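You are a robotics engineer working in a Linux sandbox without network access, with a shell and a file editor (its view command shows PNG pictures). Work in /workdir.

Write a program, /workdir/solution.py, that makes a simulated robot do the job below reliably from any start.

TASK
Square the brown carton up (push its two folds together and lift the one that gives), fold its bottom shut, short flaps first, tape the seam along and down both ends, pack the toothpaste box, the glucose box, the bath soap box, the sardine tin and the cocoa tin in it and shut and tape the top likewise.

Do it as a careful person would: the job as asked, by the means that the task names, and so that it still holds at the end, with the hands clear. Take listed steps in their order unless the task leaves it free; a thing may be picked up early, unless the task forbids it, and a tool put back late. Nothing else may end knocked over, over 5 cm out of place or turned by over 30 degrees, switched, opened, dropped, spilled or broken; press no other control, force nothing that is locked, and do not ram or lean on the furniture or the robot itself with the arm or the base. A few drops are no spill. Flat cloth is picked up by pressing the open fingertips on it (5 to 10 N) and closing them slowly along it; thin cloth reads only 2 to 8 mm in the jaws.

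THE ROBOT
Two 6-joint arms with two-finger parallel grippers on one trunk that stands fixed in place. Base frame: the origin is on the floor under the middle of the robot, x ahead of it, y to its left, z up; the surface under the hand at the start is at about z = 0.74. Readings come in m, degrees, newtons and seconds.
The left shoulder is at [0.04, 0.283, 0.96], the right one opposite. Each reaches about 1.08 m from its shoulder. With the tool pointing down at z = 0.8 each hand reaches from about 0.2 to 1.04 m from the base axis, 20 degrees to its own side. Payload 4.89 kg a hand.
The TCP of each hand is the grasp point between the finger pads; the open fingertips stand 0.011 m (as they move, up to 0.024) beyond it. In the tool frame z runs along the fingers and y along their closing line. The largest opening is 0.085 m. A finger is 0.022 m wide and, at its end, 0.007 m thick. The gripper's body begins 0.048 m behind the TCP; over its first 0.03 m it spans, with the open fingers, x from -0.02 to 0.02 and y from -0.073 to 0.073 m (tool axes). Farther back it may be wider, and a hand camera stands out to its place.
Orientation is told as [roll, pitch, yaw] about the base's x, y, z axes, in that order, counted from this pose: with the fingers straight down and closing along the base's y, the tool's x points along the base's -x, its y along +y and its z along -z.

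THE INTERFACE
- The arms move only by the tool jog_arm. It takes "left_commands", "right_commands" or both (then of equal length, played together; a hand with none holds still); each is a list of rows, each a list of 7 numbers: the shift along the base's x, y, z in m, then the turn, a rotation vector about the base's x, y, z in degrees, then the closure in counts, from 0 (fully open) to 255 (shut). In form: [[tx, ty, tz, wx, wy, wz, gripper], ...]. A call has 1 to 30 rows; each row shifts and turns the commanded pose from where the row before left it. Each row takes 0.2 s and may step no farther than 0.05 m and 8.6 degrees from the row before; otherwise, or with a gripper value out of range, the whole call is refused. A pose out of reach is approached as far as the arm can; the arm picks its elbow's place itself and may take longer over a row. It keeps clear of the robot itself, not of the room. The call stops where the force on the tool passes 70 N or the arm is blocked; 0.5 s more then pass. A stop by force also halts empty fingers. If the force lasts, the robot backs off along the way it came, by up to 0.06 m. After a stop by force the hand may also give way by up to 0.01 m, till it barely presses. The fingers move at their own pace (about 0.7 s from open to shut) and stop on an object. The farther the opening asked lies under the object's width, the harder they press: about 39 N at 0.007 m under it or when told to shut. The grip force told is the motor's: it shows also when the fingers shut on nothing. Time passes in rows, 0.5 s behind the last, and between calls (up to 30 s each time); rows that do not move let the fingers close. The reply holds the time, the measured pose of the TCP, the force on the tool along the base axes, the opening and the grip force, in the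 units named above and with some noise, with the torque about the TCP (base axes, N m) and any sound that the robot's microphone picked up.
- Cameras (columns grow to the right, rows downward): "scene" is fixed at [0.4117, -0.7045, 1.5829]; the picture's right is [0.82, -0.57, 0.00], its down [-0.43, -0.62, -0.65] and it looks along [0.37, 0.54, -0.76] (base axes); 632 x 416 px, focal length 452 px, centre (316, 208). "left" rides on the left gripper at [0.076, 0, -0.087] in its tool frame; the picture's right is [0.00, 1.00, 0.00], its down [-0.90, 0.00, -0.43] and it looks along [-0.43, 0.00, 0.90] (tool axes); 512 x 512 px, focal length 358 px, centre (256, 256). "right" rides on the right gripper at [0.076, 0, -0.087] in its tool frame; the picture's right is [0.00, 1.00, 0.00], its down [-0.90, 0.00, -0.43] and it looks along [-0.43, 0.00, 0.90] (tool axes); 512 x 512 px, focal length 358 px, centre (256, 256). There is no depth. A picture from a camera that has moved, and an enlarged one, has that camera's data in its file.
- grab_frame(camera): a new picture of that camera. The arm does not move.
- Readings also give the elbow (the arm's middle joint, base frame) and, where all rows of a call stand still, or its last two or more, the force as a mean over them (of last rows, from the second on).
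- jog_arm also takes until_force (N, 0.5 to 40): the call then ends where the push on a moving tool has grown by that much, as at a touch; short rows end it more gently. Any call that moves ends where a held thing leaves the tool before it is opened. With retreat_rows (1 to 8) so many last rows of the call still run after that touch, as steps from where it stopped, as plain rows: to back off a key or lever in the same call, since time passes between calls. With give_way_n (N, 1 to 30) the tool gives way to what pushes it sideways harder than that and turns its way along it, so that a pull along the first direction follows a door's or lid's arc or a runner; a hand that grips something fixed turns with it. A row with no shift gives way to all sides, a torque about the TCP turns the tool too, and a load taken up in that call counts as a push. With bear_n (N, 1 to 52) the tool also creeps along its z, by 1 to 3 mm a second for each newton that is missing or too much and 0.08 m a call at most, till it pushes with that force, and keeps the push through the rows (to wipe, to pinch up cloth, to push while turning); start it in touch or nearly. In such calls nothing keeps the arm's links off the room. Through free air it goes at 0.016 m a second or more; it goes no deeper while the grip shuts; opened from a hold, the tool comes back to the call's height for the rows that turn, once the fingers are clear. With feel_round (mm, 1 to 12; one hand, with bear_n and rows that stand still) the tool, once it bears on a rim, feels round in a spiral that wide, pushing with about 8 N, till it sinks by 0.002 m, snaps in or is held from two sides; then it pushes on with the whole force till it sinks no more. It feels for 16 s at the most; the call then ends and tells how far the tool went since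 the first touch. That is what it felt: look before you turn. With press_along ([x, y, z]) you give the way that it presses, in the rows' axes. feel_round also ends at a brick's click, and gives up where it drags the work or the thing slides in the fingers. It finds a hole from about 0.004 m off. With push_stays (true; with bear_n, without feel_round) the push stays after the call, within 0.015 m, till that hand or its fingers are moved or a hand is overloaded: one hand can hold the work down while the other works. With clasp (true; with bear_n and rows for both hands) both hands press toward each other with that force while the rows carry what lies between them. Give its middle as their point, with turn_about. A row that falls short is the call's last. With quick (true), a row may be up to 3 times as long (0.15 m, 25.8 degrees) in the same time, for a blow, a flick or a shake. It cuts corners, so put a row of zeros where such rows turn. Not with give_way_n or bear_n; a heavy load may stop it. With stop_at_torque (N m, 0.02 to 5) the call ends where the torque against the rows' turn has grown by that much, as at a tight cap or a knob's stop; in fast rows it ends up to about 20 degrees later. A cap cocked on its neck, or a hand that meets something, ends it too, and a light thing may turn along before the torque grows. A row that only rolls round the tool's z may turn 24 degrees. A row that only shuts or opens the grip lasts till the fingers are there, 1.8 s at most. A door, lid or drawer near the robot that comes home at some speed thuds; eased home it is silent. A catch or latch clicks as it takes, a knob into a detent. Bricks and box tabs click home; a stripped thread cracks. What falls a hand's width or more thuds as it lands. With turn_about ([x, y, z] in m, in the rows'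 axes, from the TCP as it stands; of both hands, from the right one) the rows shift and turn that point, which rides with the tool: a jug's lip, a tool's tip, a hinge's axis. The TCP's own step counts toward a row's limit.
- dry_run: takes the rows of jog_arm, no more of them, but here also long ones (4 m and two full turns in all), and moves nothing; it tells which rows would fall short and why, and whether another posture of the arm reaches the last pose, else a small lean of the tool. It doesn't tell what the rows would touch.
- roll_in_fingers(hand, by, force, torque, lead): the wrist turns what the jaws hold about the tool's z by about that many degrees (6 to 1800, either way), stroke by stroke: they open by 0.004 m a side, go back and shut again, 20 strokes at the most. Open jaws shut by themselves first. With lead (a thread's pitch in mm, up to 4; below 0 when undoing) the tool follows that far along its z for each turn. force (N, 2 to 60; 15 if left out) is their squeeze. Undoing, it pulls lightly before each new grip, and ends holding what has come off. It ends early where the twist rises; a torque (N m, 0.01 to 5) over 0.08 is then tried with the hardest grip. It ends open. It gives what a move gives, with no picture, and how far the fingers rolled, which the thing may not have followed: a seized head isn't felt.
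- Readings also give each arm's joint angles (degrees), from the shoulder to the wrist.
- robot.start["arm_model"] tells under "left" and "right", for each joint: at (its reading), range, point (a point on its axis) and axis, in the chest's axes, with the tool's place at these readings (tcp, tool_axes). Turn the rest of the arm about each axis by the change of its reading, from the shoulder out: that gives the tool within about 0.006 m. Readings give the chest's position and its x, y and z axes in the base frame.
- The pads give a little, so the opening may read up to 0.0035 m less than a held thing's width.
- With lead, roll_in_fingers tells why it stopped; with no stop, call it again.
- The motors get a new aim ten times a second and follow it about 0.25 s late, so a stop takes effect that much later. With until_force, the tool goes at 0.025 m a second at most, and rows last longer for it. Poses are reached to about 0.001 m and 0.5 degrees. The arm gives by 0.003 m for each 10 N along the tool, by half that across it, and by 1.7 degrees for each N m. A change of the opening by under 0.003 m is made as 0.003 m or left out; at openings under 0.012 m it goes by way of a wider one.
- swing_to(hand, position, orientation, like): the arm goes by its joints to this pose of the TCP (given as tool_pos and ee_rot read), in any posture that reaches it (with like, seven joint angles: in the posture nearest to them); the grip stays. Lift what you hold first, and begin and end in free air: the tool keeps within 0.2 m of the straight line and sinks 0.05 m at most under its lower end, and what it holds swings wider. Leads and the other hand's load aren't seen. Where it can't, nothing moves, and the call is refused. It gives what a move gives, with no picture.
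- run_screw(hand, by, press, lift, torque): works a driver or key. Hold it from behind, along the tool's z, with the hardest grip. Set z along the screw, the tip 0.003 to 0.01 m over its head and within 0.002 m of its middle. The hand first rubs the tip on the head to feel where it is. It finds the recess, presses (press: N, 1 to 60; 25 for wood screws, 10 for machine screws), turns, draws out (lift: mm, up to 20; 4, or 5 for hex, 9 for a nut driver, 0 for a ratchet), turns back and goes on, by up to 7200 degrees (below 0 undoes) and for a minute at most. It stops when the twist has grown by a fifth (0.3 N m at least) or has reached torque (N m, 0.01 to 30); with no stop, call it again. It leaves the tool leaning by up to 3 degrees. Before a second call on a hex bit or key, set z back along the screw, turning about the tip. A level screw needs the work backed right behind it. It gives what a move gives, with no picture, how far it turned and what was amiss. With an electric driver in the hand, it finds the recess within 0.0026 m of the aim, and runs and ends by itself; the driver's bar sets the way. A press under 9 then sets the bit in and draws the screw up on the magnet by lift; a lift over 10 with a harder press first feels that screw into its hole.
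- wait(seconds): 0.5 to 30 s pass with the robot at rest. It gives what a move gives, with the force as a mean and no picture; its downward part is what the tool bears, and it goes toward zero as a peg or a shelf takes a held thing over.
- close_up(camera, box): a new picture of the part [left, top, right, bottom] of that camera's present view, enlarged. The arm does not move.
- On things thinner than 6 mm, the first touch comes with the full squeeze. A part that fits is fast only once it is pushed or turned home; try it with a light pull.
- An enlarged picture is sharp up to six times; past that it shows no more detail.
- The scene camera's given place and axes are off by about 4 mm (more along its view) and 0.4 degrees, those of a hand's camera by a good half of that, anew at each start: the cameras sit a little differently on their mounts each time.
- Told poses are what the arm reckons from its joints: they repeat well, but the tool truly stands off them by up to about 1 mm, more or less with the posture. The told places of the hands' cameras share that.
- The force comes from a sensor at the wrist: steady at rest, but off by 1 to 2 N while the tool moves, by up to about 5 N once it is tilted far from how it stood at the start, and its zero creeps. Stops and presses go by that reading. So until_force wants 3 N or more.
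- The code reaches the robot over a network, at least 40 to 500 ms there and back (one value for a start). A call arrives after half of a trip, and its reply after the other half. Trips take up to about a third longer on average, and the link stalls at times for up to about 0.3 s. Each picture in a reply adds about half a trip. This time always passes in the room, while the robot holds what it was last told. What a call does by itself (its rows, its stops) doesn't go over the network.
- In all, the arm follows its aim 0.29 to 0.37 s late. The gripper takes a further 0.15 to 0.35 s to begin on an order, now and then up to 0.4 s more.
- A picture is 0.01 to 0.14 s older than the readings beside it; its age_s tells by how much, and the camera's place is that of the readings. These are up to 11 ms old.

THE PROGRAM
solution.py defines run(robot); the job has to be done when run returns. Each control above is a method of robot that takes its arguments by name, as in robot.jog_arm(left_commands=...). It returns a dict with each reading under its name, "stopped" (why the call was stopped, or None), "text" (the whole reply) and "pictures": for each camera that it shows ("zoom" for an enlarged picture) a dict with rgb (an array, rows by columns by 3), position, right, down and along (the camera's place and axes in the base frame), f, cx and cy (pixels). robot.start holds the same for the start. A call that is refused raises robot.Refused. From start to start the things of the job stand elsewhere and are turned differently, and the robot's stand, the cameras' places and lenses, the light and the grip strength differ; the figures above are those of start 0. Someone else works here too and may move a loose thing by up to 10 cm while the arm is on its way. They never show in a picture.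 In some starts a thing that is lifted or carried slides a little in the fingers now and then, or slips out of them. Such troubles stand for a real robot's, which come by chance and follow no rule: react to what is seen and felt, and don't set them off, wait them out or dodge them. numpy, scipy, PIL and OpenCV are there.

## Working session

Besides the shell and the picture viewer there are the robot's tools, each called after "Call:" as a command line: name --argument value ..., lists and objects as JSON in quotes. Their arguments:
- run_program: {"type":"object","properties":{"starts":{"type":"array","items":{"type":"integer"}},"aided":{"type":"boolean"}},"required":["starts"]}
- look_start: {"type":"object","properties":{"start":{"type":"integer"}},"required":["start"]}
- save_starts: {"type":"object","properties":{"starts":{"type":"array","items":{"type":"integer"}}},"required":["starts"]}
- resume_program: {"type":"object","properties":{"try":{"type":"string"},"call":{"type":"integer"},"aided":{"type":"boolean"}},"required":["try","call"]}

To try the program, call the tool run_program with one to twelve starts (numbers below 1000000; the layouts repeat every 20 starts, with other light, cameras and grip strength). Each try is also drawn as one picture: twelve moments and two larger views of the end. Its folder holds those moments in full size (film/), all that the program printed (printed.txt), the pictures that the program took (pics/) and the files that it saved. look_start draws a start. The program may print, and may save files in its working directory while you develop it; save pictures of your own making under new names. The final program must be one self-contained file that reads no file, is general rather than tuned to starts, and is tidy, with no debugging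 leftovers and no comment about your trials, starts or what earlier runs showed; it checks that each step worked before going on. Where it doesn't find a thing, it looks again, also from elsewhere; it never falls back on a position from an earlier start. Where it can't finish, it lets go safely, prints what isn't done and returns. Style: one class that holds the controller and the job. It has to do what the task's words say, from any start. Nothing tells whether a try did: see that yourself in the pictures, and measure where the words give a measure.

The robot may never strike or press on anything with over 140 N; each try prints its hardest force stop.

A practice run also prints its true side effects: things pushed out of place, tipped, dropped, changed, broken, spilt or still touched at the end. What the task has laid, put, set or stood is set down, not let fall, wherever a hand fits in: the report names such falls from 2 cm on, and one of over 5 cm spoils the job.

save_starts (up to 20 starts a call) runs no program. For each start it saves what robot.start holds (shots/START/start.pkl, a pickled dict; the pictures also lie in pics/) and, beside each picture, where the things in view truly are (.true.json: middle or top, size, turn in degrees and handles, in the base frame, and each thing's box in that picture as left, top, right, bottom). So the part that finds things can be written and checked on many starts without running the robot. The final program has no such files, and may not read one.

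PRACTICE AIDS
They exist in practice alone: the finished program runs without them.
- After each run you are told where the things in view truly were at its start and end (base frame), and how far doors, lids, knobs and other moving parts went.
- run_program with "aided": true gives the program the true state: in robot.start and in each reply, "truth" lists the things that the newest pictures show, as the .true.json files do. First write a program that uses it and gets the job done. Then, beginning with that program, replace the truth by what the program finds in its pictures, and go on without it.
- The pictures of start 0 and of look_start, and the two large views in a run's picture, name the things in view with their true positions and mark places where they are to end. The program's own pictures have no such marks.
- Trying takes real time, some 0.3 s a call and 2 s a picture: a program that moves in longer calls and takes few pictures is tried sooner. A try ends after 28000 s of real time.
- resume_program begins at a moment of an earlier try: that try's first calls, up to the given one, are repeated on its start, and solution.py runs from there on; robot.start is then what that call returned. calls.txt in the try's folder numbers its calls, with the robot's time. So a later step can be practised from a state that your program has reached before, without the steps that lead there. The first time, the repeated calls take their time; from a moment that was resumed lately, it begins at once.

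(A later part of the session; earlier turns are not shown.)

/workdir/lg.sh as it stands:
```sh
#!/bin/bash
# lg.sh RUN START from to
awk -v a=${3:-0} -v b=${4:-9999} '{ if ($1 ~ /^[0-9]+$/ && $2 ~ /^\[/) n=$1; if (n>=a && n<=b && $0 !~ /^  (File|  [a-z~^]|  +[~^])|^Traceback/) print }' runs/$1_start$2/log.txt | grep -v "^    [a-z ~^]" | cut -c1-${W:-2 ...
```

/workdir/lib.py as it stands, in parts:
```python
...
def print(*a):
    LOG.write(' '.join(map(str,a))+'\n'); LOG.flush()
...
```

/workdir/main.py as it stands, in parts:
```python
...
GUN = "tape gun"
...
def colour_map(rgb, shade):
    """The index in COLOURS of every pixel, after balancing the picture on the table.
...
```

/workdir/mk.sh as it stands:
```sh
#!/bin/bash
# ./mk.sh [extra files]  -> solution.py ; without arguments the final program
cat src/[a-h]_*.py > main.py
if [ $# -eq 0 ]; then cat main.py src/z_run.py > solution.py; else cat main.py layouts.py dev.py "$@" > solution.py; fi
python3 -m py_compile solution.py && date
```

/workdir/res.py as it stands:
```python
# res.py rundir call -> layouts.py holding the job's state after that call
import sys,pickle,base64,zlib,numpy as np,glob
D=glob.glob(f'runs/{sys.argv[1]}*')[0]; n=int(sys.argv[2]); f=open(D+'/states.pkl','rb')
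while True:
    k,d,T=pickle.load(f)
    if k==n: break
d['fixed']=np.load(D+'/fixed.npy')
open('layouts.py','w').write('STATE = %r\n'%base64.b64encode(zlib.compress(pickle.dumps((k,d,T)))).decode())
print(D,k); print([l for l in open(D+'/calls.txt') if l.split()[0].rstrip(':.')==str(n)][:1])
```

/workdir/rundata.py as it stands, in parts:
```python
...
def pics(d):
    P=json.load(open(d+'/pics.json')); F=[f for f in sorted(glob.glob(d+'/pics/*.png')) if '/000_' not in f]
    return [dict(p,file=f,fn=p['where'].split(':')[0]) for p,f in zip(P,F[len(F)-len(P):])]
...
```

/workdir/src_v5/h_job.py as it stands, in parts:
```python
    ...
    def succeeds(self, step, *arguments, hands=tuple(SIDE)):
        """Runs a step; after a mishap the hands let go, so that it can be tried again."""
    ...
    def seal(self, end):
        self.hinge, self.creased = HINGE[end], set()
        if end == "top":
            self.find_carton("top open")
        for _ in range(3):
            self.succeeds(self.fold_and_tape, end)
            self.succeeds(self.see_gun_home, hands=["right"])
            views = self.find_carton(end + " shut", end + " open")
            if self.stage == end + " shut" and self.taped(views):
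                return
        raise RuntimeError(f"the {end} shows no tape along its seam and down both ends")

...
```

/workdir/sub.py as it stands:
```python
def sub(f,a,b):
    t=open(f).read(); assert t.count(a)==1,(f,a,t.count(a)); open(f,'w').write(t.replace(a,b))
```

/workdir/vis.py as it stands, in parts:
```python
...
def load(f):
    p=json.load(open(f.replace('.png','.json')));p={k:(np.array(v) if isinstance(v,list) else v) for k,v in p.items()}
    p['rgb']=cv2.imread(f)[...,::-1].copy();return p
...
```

```bash
cd /workdir; cat > tmp/h3.py <<'E'
import sys; sys.path.insert(0,'/workdir'); sys.path.insert(0,'/workdir/tmp')
import glob,json,numpy as np,vis,rundata
import main as M, old_main as O
from multiprocessing import Pool
def one(p):
    rgb=vis.load(p['file'])['rgb']; a,b=O.colour_map(rgb),M.colour_map(rgb,1.1)
    return (a!=b).mean(),p['file'],p['fn']
P=[p for d in sorted(glob.glob('runs/028_start*')+glob.glob('runs/031_start6[23]')+glob.glob('runs/027_start2[27]')) for p in rundata.pics(d) if p['fn']!='hub_offset'][::2]
R=sorted(Pool(2).map(one,P),reverse=True); print(len(R),np.median([r[0] for r in R])); print(*R[:10],sep='\n')
E
time OMP_NUM_THREADS=1 python3 tmp/h3.py; cat mock.py | head -80
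```

```text
126 0.0001983642578125
(np.float64(0.00533294677734375), 'runs/031_start63/pics/036_left.png', 'find_carton')
(np.float64(0.002384185791015625), 'runs/031_start63/pics/057_left.png', 'find_carton')
(np.float64(0.0015716552734375), 'runs/031_start62/pics/049_left.png', 'find_carton')
(np.float64(0.00139617919921875), 'runs/031_start63/pics/401_left.png', 'find_carton')
(np.float64(0.001338958740234375), 'runs/028_start56/pics/011_right.png', 'find_carton')
(np.float64(0.001270294189453125), 'runs/028_start50/pics/010_left.png', 'find_carton')
(np.float64(0.0012664794921875), 'runs/031_start63/pics/097_left.png', 'find_carton')
(np.float64(0.001186370849609375), 'runs/028_start50/pics/277_left.png', 'find_thing')
(np.float64(0.00103759765625), 'runs/031_start63/pics/006_left.png', 'look_over')
(np.float64(0.00103759765625), 'runs/028_start50/pics/013_left.png', 'find_carton')
import sys,pickle,collections,numpy as np
import ik as K
import main as M
from main import *
from scipy.spatial import cKDTree
np.set_printoptions(precision=3, suppress=True, linewidth=200)
S=pickle.load(open('tmp/survey.pkl','rb'))
def where():
    f=sys._getframe(2)
    while f.f_code.co_name in('move','fly','follow','<dictcomp>','<listcomp>','set_opening','travel','jog_arm','press','roll'): f=f.f_back
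    return f'{f.f_code.co_name}:{f.f_lineno}'
def sdf(B,c,A,h): q=np.abs((B[:,:3]-c)@A)-h; return np.linalg.norm(np.maximum(q,0),axis=1)+np.minimum(q.max(1),0)-B[:,3]
def part(b,p,R): return '[%.2f,%.2f,%.2f r%.2f]'%(*((b[:3]-p)@R),b[3])
class Robot:
    Refused=KeyError
    def __init__(s,L):
        s.P={'left':(np.array([.58,.2,1.03]),down(0)),'right':(np.array([.52,-.21,1.07]),down(0))}; s.w={'left':OPEN,'right':OPEN}; s.t=0; s.L=L
        s.start=s.read(); s.bad={}; s.j6={'left':0,'right':0}; s.calls=0; s.B={}
        F=L['fixed']; s.leaf=None
        if 'carton leaflet' in L['T']: s.leaf=L['T']['carton leaflet']+[0,0,90]
        else:
            G=F[(F[:,0]<F[:,0].min()+.03)] if len(F) else None; F=F[(F[:,1]>-.7)&(F[:,1]<.2)&(F[:,0]>L['near']+.38)]; G=F[F[:,0]<F[:,0].min()+.025]; s.leaf=np.array([F[:,0].min()+.0965,(G[:,1].min()+G[:,1].max())/2,0])
        s.leafpts=on_table(s.leaf,[(u,v,z) for z in np.linspace(0,.265,22) for u in(-.0965+z*.55,.0965-z*.1) for v in np.linspace(-.21,.21,30)]+[(u,v,z) for z in np.linspace(0,.25,15) for u in np.linspace(-.0965+z*.55,.0965,8) for v in(-.21,.21)]); s.leaft=cKDTree(s.leafpts)
    def read(s):
        r={'stopped':None,'text':'snap','time_s':s.t}
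        for h,(p,R) in s.P.items(): r.update({h+'_tool_pos':p.copy(),h+'_ee_rot':Rotation.from_matrix(R@down(0).T).as_euler('xyz',degrees=True),h+'_wrist_force':[0,0,0],h+'_grip_width':s.w[h]})
        return r
    def note(s,w,k,v,lim):
        if v<lim: key=(s.job.phase,w,k); s.bad[key]=min(s.bad.get(key,9e9),v)
    def jog_arm(s,left_commands=None,right_commands=None,until_force=None):
        C={h:c for h,c in(('left',left_commands),('right',right_commands)) if c}; w=where(); n=len(next(iter(C.values()))); s.t+=.7+.2*n; s.calls+=1; j=s.job
        assert n<=30
        for i in range(n):
            for h,c in C.items():
                r=np.array(c[i]); assert np.linalg.norm(r[:3])<=.05 and np.linalg.norm(r[3:6])<=8.6,(w,r)
                if until_force: s.t+=max(0,np.linalg.norm(r[:3])/.025-.2)/len(C)
                s.P[h]=(s.P[h][0]+r[:3],turn(r[3:6],1)@s.P[h][1]); s.w[h]=float(np.interp(r[6],[0,140,200,255],[OPEN,.038,.02,0]))
            if i%2 and i<n-1: continue
            for h in SIDE:
                if h not in C and h in s.B: continue
                p,R=s.P[h]; gun=None; held=h=='right' and j.gun_in_hand
                if held: G=R@(turn(Y,-25)@down(180)).T; gun=(K.GUN-GUN_GRIP)@G.T+p+PAD_MIDDLE*R[:,2]
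                q,slack,B=K.whole(SIDE[h],p,R,max(s.w[h],.022 if held else 0),gun); s.B[h]=B
                if h not in C: continue
                H=h[0].upper(); s.note(w,H+' reach',slack*1000,4); s.note(w,H+' j3',164-q[2],3); s.note(w,H+' j4',q[3]+66,5); s.note(w,H+' j5',min(q[4],180-q[4]),14)
                s.j6[h]+=wrap(q[5]-s.j6[h]); s.note(w,H+' j6',175-abs(s.j6[h]),4)
                far=np.linalg.norm(B[:,:3]-p,axis=1)>.062
                if gun is not None and w.startswith(('take_gun','return_gun')): far&=(B[:,2]>.8)|(B[:,3]>0)
                on=far&(B[:,0]+B[:,3]>s.L['near'])
                s.note(w,H+' table'+(part(B[on][(B[on,2]-B[on,3]).argmin()],p,R) if on.any() else ''),(B[on,2]-B[on,3]).min()*1000-740 if on.any() else 99,10)
                near=np.linalg.norm(B[:,:3]-p,axis=1)<.4
                d=sdf(B[near],np.array([.04,0,.78]),np.eye(3),np.array([.10,.5,.05])); s.note(w,H+' beam'+part(B[near][d.argmin()],p,R),d.min()*1000,5)
                s.note(w,H+' leaf',(s.leaft.query(B[:,:3],distance_upper_bound=.1)[0]-B[:,3]).min()*1000,15)
                if j.places and not j.gun_in_hand and not w.startswith(('take_gun','return_gun')):
                    s.note(w,H+' gun',(cKDTree(on_table(j.places['tape gun'],K.GUN)).query(B[:,:3],distance_upper_bound=.1)[0]-B[:,3]).min()*1000,14)
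                for nme in GOODS:
                    if nme in j.places and nme!=j.current:
                        l,ww,hh=GOODS[nme][0]; k=.85 if nme==ROUND else 1; s.note(w,H+' '+nme[:4],sdf(B,on_table(j.places[nme],[0,0,hh/2]),turn(Z,j.places[nme][2]),np.array([l*k,ww*k,hh])/2).min()*1000,7)
                if j.box is not None and not w.startswith(('tip_over','fold_','square_up','pinch')):
                    hu,hv,ht,hollow=j.box; d=sdf(B[far],j.at(0,0,ht/2),j.axes(),np.array([hu,hv,ht/2]))
                    if hollow: d=np.maximum(d,-sdf(B[far],j.at(0,0,ht),j.axes(),np.array([hu-.0035,hv-.0035,ht-.007]))-2*B[far,3])
                    s.note(w,H+' carton'+str(j.current)[:4]+part(B[far][d.argmin()],p,R),d.min()*1000,-8 if held and w.startswith('tape_seam') else 4)
            s.note(w,'arms',K.gap(s.B['left'],s.B['right'])[0]*1000,12) if np.linalg.norm(s.P['left'][0]-s.P['right'][0])<.5 else 0
        return s.read()
    def wait(s,seconds): s.t+=seconds; return s.read()
class Job(CartonPacker):
    phase='start'; current=None; box=None; moved=(); gun_in_hand=None
    def picture(s,c): s.robot.t+=.3
    def survey(s,lookouts):
        for l in lookouts: s.look_over(SIDE,*l)
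        L=s.robot.L; s.carton=L['carton'].copy(); s.places={k:v.copy() for k,v in L['places'].items()}; s.near_edge,s.left_edge,s.fixed=L['near'],L['left'],L['fixed']
    def see_carton(s,v,stages):
        s.stage=state=stages[0]
        s.box=None if state=='flat' else (.137,.124,.177,0) if 'lying' in state else (.089,.124,HEIGHT[state]+.003,'open' in state)
        s.phase=state; return 1
    def sighting(s,n,v,w,base=0): return 1,s.places[n],False
    def hub_offset(s): s.gun_in_hand=True; return np.zeros(3)
    def taped(s,v): return True
    def succeeds(s,step,*a,hands=None): step(*a); return True
    def press(s,d,force,far,rest=None):
real	0m11.309s
user	0m19.989s
sys	0m1.796s
```

```bash
cd /workdir; sed -n 80,200p mock.py; sed -i 's/def picture(s,c): /def picture(s,c,**k): /' mock.py; time OMP_NUM_THREADS=1 python3 mock.py 2>&1 | grep -v "^The carton" | cut -c1-250 | tail -40
```

```text
    def press(s,d,force,far,rest=None):
        g=.004+force/3000 if force!=16 and far!=.025 or "left" in d and force!=16 else .001*(force!=16); s.move({h:[shifted(s.aim[h],g*w)] for h,w in d.items()}); s.robot.t+=2; return dict.fromkeys(d,g)
    def roll(s,path,inward,force,rest,depth):
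        for st in path: s.move({'right':[shifted(s.roller_pose(*st),.002*inward)]},step=.012)
        return .003
    def pinch_flap(s,h): s.set_opening(h,SHUT); s.creased.add(h)
    def set_opening(s,h,o):
        super().set_opening(h,o)
        if h=='right' and o>0: s.gun_in_hand=None
    def width(s,h): return .022 if h=='right' else GOODS[s.current][0][1] if s.current else .085
    def take_good(s,n,*a): s.current=n; super().take_good(n,*a)
    def approach_good(s,n,*a): s.current=None; return super().approach_good(n,*a)
    def lifting_place(s,n,h): r=super().lifting_place(n,h); s.lifts=getattr(s,'lifts','')+f' {apart(r,s.places[n])*100:.0f}'; return r
    def lower_good(s,n,p,h,lo,hi): return super().lower_good(n,p,h,lo+(lo>0)*{'bath':.034,'sard':.04}.get(n[:4],0),hi)
    def move_good(s,n,k,g): s.current=n; a=s.places[n]; super().move_good(n,k,g); s.moved+=(f"{n[:4]}{'' if g else '-drag'}{(s.places[n]-a)[:2]}",)
    def slide_flat(s,g): s.moved+=(f'flat{g-s.carton}',); super().slide_flat(g)
    def force(s,h): w=where(); s.k=getattr(s,'k',0)+1; return (SIDE[h]*s.axes()[:,1]*(12 if np.linalg.norm(s.aim['left'][0]-s.aim['right'][0])<.275 else 0)) if w.startswith(('tip_over','<genexpr>')) else np.array([0,0,9. if s.aim['right'][0][2]<.888 else 0])
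    def move(s,ways,step=.045,sweep=8.4,guard=None):
        if guard==6 and step==.005: super().move({'right':[shifted(s.aim['right'],.016*s.axes()[:,1])]}); return True
        if guard==4 and where().startswith("turn_gun"): ways={"right":[shifted(ways["right"][0],.11*Z)]}
        elif guard==4: ways={h:[shifted(w[-1],.008*Z)] for h,w in ways.items()}
        return super().move(ways,step,sweep,guard) or guard==4
def one(k):
    r=Robot(S[k]); j=Job(r); r.job=j
    try: j.run()
    except RuntimeError as e: print(k,'FAIL',e)
    return k,f'{k} t={r.t:.0f} calls={r.calls} edge {j.near_edge:.2f} work {j.work_place[:2]} '+' '.join(j.moved)+' lifts'+getattr(j,'lifts',''),r.bad
if __name__=='__main__':
    from multiprocessing import Pool
    ks=[int(a) for a in sys.argv[1:]] or range(20); allb=collections.defaultdict(list)
    for k,o,bad in Pool(2).imap(one,ks):
        print(o,flush=True)
        for key,v in bad.items(): allb[key].append((round(v),k))
    for key,v in sorted(allb.items(),key=lambda x:(x[0][0],int(x[0][1].split(':')[1]))): v.sort(); print(*key,len(v),' '.join(f'{a}@{k}' for a,k in v[:5]))
0 t=644 calls=281 edge 0.51 work [ 0.645 -0.15 ] bath[0.03 0.04] coco[0.145 0.23 ] flat[-0.04   0.04   4.288] sard-drag[-0.106  0.075] lifts 8 23 3 6 0
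1 t=614 calls=266 edge 0.46 work [ 0.59 -0.2 ] flat[-0.02 -0.02  0.  ] gluc-drag[-0.044  0.026] lifts 3 11 18 0 7
2 t=624 calls=279 edge 0.36 work [ 0.56 -0.23] coco[-0.005  0.083] bath[0.037 0.208] gluc[0.032 0.045] lifts 2 4 3 18 3
3 t=614 calls=276 edge 0.36 work [ 0.575 -0.21 ] gluc[0.048 0.077] bath[-0.07   0.063] flat[-0.06  0.06  0.  ] lifts 0 2 23 4 4
4 t=585 calls=258 edge 0.36 work [ 0.575 -0.21 ] flat[ 0.    -0.02  -2.991] lifts 0 0 9 0 8
5 t=577 calls=252 edge 0.46 work [ 0.595 -0.2  ]  lifts 2 10 0 7 3
6 t=593 calls=258 edge 0.46 work [ 0.595 -0.2  ] toot-drag[-0.081  0.024] lifts 4 0 3 6 14
7 t=607 calls=266 edge 0.41 work [ 0.575 -0.21 ] gluc[-0.     0.097] bath-drag[-0.046  0.034] lifts 4 3 6 4 13
8 t=613 calls=272 edge 0.51 work [ 0.64 -0.15] bath[-0.091  0.241] flat[-0.06  0.04  0.  ] toot-drag[-0.021  0.117] lifts 4 2 9 8 0
9 t=584 calls=258 edge 0.46 work [ 0.595 -0.2  ] flat[ 0.   -0.02  0.  ] lifts 13 3 7 5 5
10 t=574 calls=252 edge 0.37 work [ 0.575 -0.21 ]  lifts 5 8 7 0 14
11 t=608 calls=270 edge 0.51 work [ 0.64 -0.15] gluc[0.022 0.268] coco[0.173 0.03 ] lifts 7 14 0 13 4
12 t=599 calls=263 edge 0.46 work [ 0.595 -0.21 ] flat[ 0.     0.    -4.675] toot-drag[-0.008  0.012] lifts 0 0 5 3 12
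13 t=580 calls=253 edge 0.42 work [ 0.575 -0.21 ]  lifts 6 0 5 5 14
14 t=571 calls=252 edge 0.41 work [ 0.56 -0.23]  lifts 5 3 5 2 16
15 t=649 calls=290 edge 0.46 work [ 0.595 -0.2  ] sard[-0.009  0.036] gluc[0.045 0.012] coco[0.116 0.148] flat[-0.02   0.02   8.466] toot-drag[-0.1    0.061] lifts 2 8 5 22 6
16 t=580 calls=252 edge 0.36 work [ 0.575 -0.21 ]  lifts 2 0 23 1 7
17 t=594 calls=258 edge 0.36 work [ 0.575 -0.21 ] flat[ 0.   -0.04  0.  ] lifts 0 8 10 0 11
18 t=631 calls=277 edge 0.46 work [ 0.595 -0.2  ] coco[0.007 0.266] gluc-drag[0.029 0.035] flat[-0.04   0.02  12.458] toot-drag[-0.044  0.146] lifts 11 4 3 16 11
19 t=573 calls=253 edge 0.36 work [ 0.575 -0.21 ]  lifts 2 0 20 0 13
bottom shut grip_gun:872 R gun 20 8@0 8@1 8@2 8@3 8@4
bottom shut grip_gun:874 R gun 20 2@0 2@1 2@2 2@3 2@4
bottom shut return_gun:967 R reach 1 1@0
bottom shut tape_seam:1040 R cartoncoco[0.14,0.01,0.11 r0.00] 3 -10@0 -10@11 -10@15
bottom shut tape_seam:1040 R cartonNone[0.14,0.01,0.11 r0.00] 12 -10@1 -10@4 -10@5 -10@6 -10@9
bottom shut tape_seam:1040 R cartongluc[0.14,0.01,0.11 r0.00] 3 -10@2 -10@7 -10@18
bottom shut tape_seam:1040 R cartonbath[0.14,0.01,0.11 r0.00] 2 -10@3 -10@8
flat swing:691 L gluc 1 6@4
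flat swing:691 L coco 1 2@16
top open take_good:1150 L coco 1 2@10
top shut grip_gun:872 R gun 20 8@0 8@1 8@2 8@3 8@4
top shut grip_gun:874 R gun 20 2@0 2@1 2@2 2@3 2@4
top shut return_gun:967 R reach 1 1@0
top shut tape_seam:1040 R cartoncoco[0.14,0.01,0.11 r0.00] 20 -10@0 -10@1 -10@2 -10@3 -10@4
real	1m45.868s
user	3m19.186s
sys	0m0.106s
```

```bash
cd /workdir; sed -i "s/^DROPS = .*/DROPS = ['over', 'mid']/" x_drop.py; python3 res.py 031_start63 156; ./mk.sh x_drop.py
```

```text
runs/031_start63 156
['156 275.9 s jog_arm\n']
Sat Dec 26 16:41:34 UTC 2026
```

Call:
resume_program --try "runs/031_start63" --call 156 --aided true

```text
start 63: the program ran to its end; ended at 412 s after 66 calls; force stops 0; side effects: none; picture: runs/035_start63/film.png
truly, at the start (base frame, m): toothpaste box middle [0.7, 0.159, 0.757], turned -20.0 degrees; brown carton inside top [0.598, -0.217, 0.828], turned -86.0 degrees; glucose box middle [0.635, -0.016, 0.76], turned -37.0 degrees; bath soap box middle [0.513, -0.025, 0.756], turned 120.0 degrees; sardine tin middle [0.525, 0.12, 0.753], turned -135.0 degrees; cocoa tin middle [0.769, -0.033, 0.762], turned 43.0 degrees; brown carton back bottom flap middle [0.561, -0.39, 0.752], turned to 0.0 degrees (shut 90.0, open 0.0); brown carton right bottom flap middle [0.567, -0.425, 0.745], turned to -0.0 degrees (shut 90.0, open 0.0); brown carton back wall middle [0.655, -0.383, 0.752], turned to 178.0 degrees (shut 90.0, open 0.0); brown carton front bottom flap middle [0.549, -0.221, 0.742], turned to 0.0 degrees (shut 90.0, open 0.0); red tape gun middle [0.628, -0.581, 0.769], turned 23.0 degrees; brown carton left bottom flap middle [0.55, -0.186, 0.749], turned to 0.0 degrees (shut 90.0, open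 0.0); brown carton back top flap middle [0.748, -0.377, 0.752], turned to 0.0 degrees (shut 90.0, open 0.0); brown carton left wall middle [0.64, -0.179, 0.749], turned to 2.0 degrees (shut 90.0, open 0.0); brown carton front top flap middle [0.736, -0.207, 0.742], turned to 0.0 degrees (shut 90.0, open 0.0); brown carton left top flap middle [0.729, -0.172, 0.749], turned to 0.0 degrees (shut 90.0, open 0.0)
truly, at the end (base frame, m): brown carton middle [0.47, -0.19, 0.876], turned -73.0 degrees; toothpaste box middle [0.7, 0.159, 0.757], turned -20.0 degrees; brown carton inside top [0.553, -0.165, 0.921], turned -73.0 degrees; bath soap box middle [0.422, 0.018, 0.756], turned 120.0 degrees; sardine tin middle [0.525, 0.12, 0.753], turned -135.0 degrees; brown carton left wall middle [0.519, -0.049, 0.876], turned to 89.7 degrees (shut 90.0, open 0.0); brown carton right bottom flap middle [0.576, -0.241, 0.923], turned to 90.1 degrees (shut 90.0, open 0.0); brown carton right wall middle [0.588, -0.282, 0.876], turned to 89.7 degrees (shut 90.0, open 0.0); brown carton left bottom flap middle [0.531, -0.09, 0.923], turned to 90.1 degrees (shut 90.0, open 0.0); red tape gun middle [0.547, -0.178, 0.974], turned 96.0 degrees; brown carton back bottom flap middle [0.595, -0.153, 0.927], turned to 90.3 degrees (shut 90.0, open 0.0); carton leaflet middle [0.954, -0.284, 0.873], turned -93.0 degrees; brown carton left top flap middle [0.519, -0.049, 0.787], turned to 0.0 degrees (shut 90.0, open 0.0); brown carton right top flap middle [0.588, -0.282, 0.787], turned to 0.0 degrees (shut 90.0, open 0.0); brown carton back wall middle [0.637, -0.141, 0.876], turned to 90.3 degrees (shut 90.0, open 0.0); brown carton front bottom flap middle [0.511, -0.178, 0.927],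 turned to 90.3 degrees (shut 90.0, open 0.0)
truly, parts that move: brown carton back bottom flap turns from 90 (shut) to 0 (open) degrees: 0 at the start, 0 to 90.4 on the way, 90.3 at the end; brown carton right bottom flap turns from 90 (shut) to 0 (open) degrees: -0 at the start, -0 to 90.2 on the way, 90.1 at the end; brown carton back wall turns from 90 (shut) to 0 (open) degrees: 178 at the start, 90.3 to 178 on the way, 90.3 at the end; brown carton front bottom flap turns from 90 (shut) to 0 (open) degrees: 0 at the start, 0 to 90.4 on the way, 90.3 at the end; brown carton left bottom flap turns from 90 (shut) to 0 (open) degrees: 0 at the start, 0 to 90.1 on the way, 90.1 at the end; brown carton back top flap turns from 90 (shut) to 0 (open) degrees: 0 at the start, 0 to 1.4 on the way, 1.2 at the end; brown carton left wall turns from 90 (shut) to 0 (open) degrees: 2 at the start, 2 to 89.7 on the way, 89.7 at the end; brown carton front top flap turns from 90 (shut) to 0 (open) degrees: 0 at the start, 0 to 0.4 on the way, 0.4 at the end
e 857, in approach_gun
    self.seek(GUN, "right")
    ~~~~~~~~~^^^^^^^^^^^^^^
  File "solution.py", line 558, in seek
    self.note(name, best)
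    ~~~~~~~~~^^^^^^^^^^^^
  File "solution.py", line 538, in note
    raise RuntimeError(f"the {name} is not seen")
RuntimeError: the tape gun is not seen
```

```bash
cd /workdir; W=170 ./lg.sh 035 63 | tail -62; ls runs/035_start63/film
```

```text
   thing tape gun [  0.6874  -0.6298 112.2884] P3 q0.80 (0,-1,0) on
165 [295] look_over:522 R(681,-449,1199) F(0.1,0.8,0.9) w85   G(687,-629,789)y112.0t90
   thing tape gun [  0.6882  -0.6279 112.1793] P3 q0.82 (1,1,0) on
167 [298] look_over:522 R(540,-450,1140) F(0.3,0.4,1.1) w85   G(687,-629,789)y112.0t90
   thing tape gun [  0.688   -0.6297 112.3303] P3 q0.82 (1,-1,0) on
169 [302] look_over:522 R(750,-450,1120) F(0.0,0.8,1.0) w85   G(687,-629,789)y112.0t90
   thing tape gun [  0.6867  -0.6279 112.4027] P3 q0.64 (-0,1,0) on
171 [307] approach_gun:859 R(718,-662,1021) F(0.4,0.3,2.4) w60   G(687,-629,789)y112.0t90
   thing tape gun [  0.6887  -0.6283 112.1749] P3 q0.87 (2,1,0) on
173 [310] tip_gun:889 R(668,-579,989) F(0.3,0.1,1.0) w85   G(687,-629,789)y112.0t90
174 [316] grip_gun:872 R(670,-580,839) F(-0.1,-0.1,1.5) w85   G(687,-629,789)y112.0t90
175 [319] grip_gun:874 R(669,-579,839) F(0.0,0.3,1.8) w54   G(687,-629,790)y112.0t90
176 [324] tip_gun:891 R(702,-583,833) F(1.1,0.1,-2.5) w54   G(640,-561,799)y0.0t46
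177 [326] tip_gun:892 R(702,-583,833) F(1.3,-0.5,1.6) w85   G(643,-570,789)y-2.0t43
178 [328] tip_gun:893 R(714,-631,882) F(1.3,0.0,2.0) w85   G(648,-617,769)y3.0t0
179 [335] look_over:522 R(460,-456,1234) F(0.6,-0.1,1.1) w85  
180 [336] look_over:522 R(450,-449,1241) F(-0.3,0.0,0.3) w85  
   thing tape gun [ 0.6483 -0.6178  3.3782]  q0.95 (0,-1,0) on
182 [343] approach_gun:859 R(608,-634,901) F(-0.9,-0.1,1.3) w60   G(648,-617,769)y3.0t0
   thing tape gun [ 0.649  -0.6188  3.8942]  q0.99 (1,-2,1) on
184 [345] approach_gun:859 R(608,-636,900) F(-1.2,0.2,1.7) w60   G(648,-617,769)y3.0t0
   thing tape gun [ 0.649  -0.619   3.9832]  q0.99 (1,-2,1) on
186 [347] take_gun:923 R(608,-636,821) F(-1.1,0.4,1.5) w60   G(648,-617,769)y3.0t0
187 [350] grip_gun:872 R(608,-636,781) F(-1.2,-0.7,1.5) w60   G(648,-617,769)y3.0t0
188 [351] grip_gun:874 R(608,-636,781) F(-1.2,-0.7,1.7) w22 M0.25 g33   G(648,-616,769)y3.0t0
   hub [ 0.6  2.1 -0.7] sag 0.0
190 [354] take_gun:932 R(670,-632,903) F(1.2,0.2,-4.9) w22 M0.38 g32   G(695,-613,869)y3.0t36
   hub [ 0.5  2.2 -0.8] sag 0.0
192 [358] return_gun:967 R(597,-612,801) F(-1.1,0.0,-3.0) w22 M0.28 g33   G(628,-579,789)y23.0t1
193 [360] return_gun:969 R(598,-612,781) F(-1.4,-0.5,-0.4) w22 M0.27 g33 STOP row 1 (right hand): the force on the tool changed by as much as    G(629,-579,769)y23.0t0
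194 [362] return_gun:970 R(598,-612,781) F(-1.3,-0.1,2.6) w60   G(629,-579,769)y23.0t0
195 [363] return_gun:971 R(596,-611,901) F(-0.9,0.5,0.9) w60   G(629,-579,769)y23.0t0
196 [365] approach_gun:859 R(596,-612,901) F(-1.1,0.4,1.5) w60   G(629,-579,769)y23.0t0
   thing tape gun [ 0.63   -0.5803 23.7999]  q0.99 (1,-1,1) on
198 [367] approach_gun:859 R(597,-610,901) F(-0.8,-0.2,0.7) w60   G(629,-579,769)y23.0t0
   thing tape gun [ 0.6298 -0.5801 23.6202]  q0.99 (1,-1,1) on
200 [369] take_gun:923 R(597,-610,821) F(-1.1,-0.1,2.3) w60   G(629,-579,769)y23.0t0
201 [371] grip_gun:872 R(597,-611,780) F(-0.5,-0.1,1.7) w60   G(629,-579,769)y23.0t0
202 [373] grip_gun:874 R(597,-611,780) F(-1.0,-0.5,1.7) w22 M0.21 g32   G(629,-578,769)y23.0t0
   hub [ 1.3  2.7 -0.3] sag 0.0
204 [376] take_gun:932 R(655,-586,903) F(1.3,0.0,-3.9) w22 M0.34 g32   G(672,-559,869)y23.0t36
   hub [ 0.2  3.1 -0.4] sag 0.0
206 [383] ready_gun:951 R(657,-601,979) F(-1.6,0.0,-0.9) w22 M0.62 g32   G(656,-575,940)y113.0t86
207 [385] ready_gun:951 R(672,-517,956) F(-2.2,0.2,-1.4) w22 M0.62 g32   G(674,-491,916)y111.0t90
   hub [2.  0.9 1.9] sag -0.2
209 [388] go:1514 R(558,-218,1162) F(-2.3,-0.1,-2.3) w22 M0.27 g33   G(578,-235,1123)y-61.0t91
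210 [390] go:1515 R(559,-218,1162) F(-2.2,0.7,1.2) w50 ## heard: rip, snap  G(540,-108,1003)y95.0t90
   MISHAP None
212 [394] let_go:1304 R(559,-218,1162) F(-2.0,0.7,1.4) w50   G(547,-178,974)y96.0t90
213 [395] let_go:1313 R(559,-218,1162) F(-2.0,0.6,1.5) w62   G(547,-178,974)y96.0t90
214 [397] let_go:1314 R(524,-230,1178) F(-2.0,-0.1,1.9) w62   G(547,-178,974)y96.0t90
DROP mid
215 [400] look_over:522 R(449,-450,1241) F(-0.2,0.7,0.9) w85   G(547,-178,974)y96.0t90
   thing tape gun [   0.6286   -0.1593 -109.8584] P1 q0.41 (82,19,154) on
217 [404] look_over:522 R(681,-451,1200) F(0.3,0.1,0.9) w85   G(547,-178,974)y96.0t90
   thing tape gun [  0.5301  -0.2019 -99.3583]  q0.27 (-17,-24,165) on
219 [408] look_over:522 R(539,-450,1140) F(0.8,0.5,0.3) w85   G(547,-178,974)y96.0t90
   thing tape gun [   0.6108   -0.1918 -114.4452]  q0.26 (64,-14,150) on
221 [411] look_over:522 R(750,-449,1120) F(0.0,0.4,0.4) w85   G(547,-178,974)y96.0t90
   thing tape gun [0. 0. 0.]  q0.00 (-547,178,-96) on
RuntimeError: the tape gun is not seen

00_273s.png
01_288s.png
02_288s.png
03_307s.png
04_324s.png
05_343s.png
06_343s.png
07_362s.png
08_383s.png
09_404s.png
10_404s.png
11_412s.png
```

View /workdir/runs/035_start63/film.png

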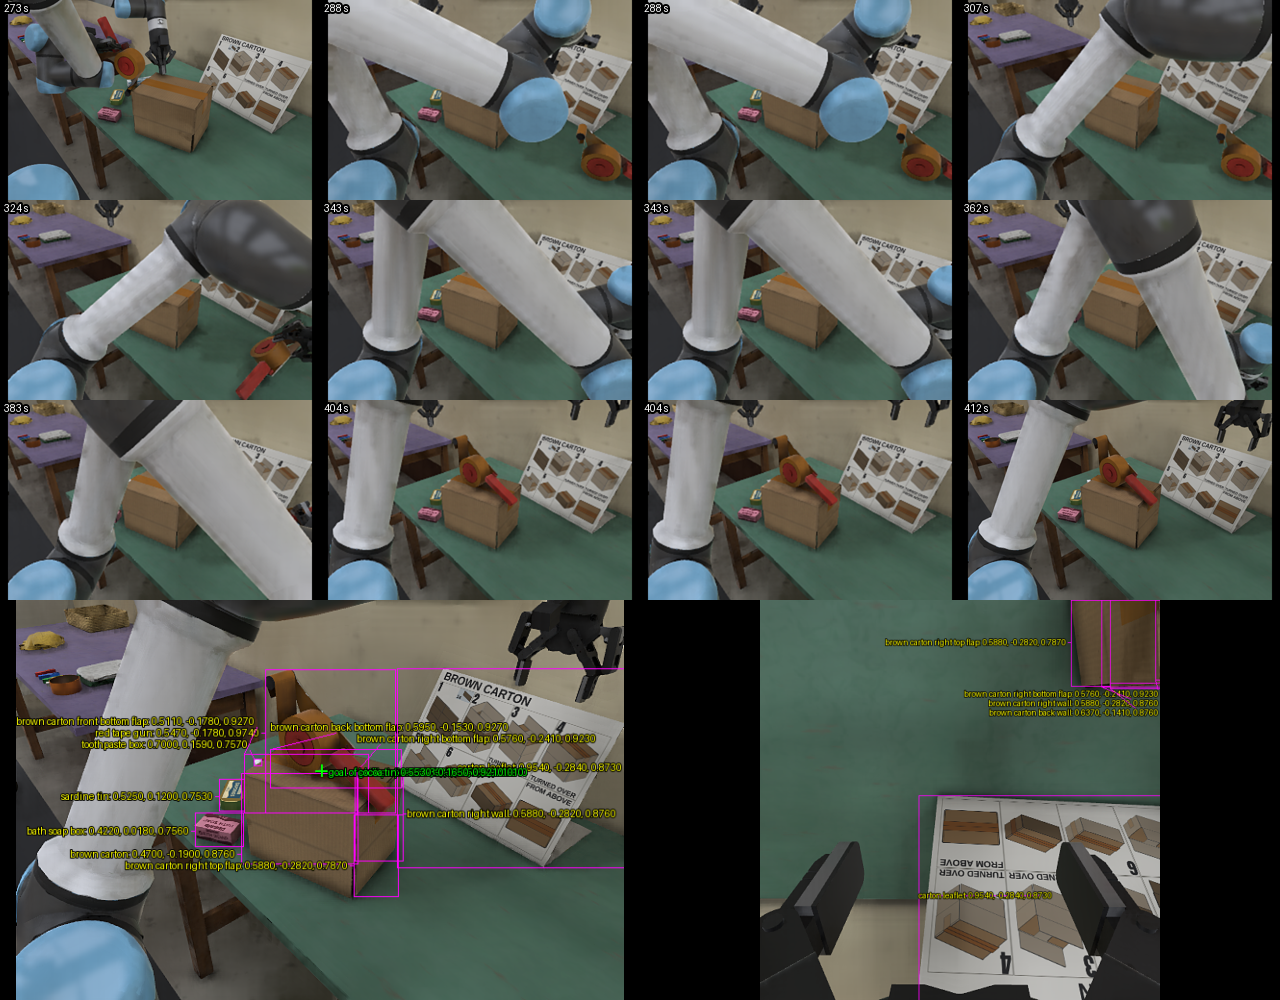

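```bash
cd /workdir; python3 - <<'E'
from sub import sub
sub('src/h_job.py','''            self.succeeds(self.see_gun_home, hands=["right"])
''','''            if not self.succeeds(self.see_gun_home, hands=["right"]) and GUN not in self.places:
                raise RuntimeError("the tape gun is lost")
''')
E
: > layouts.py; ./mk.sh x_full.py
```

```text
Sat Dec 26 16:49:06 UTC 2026
```

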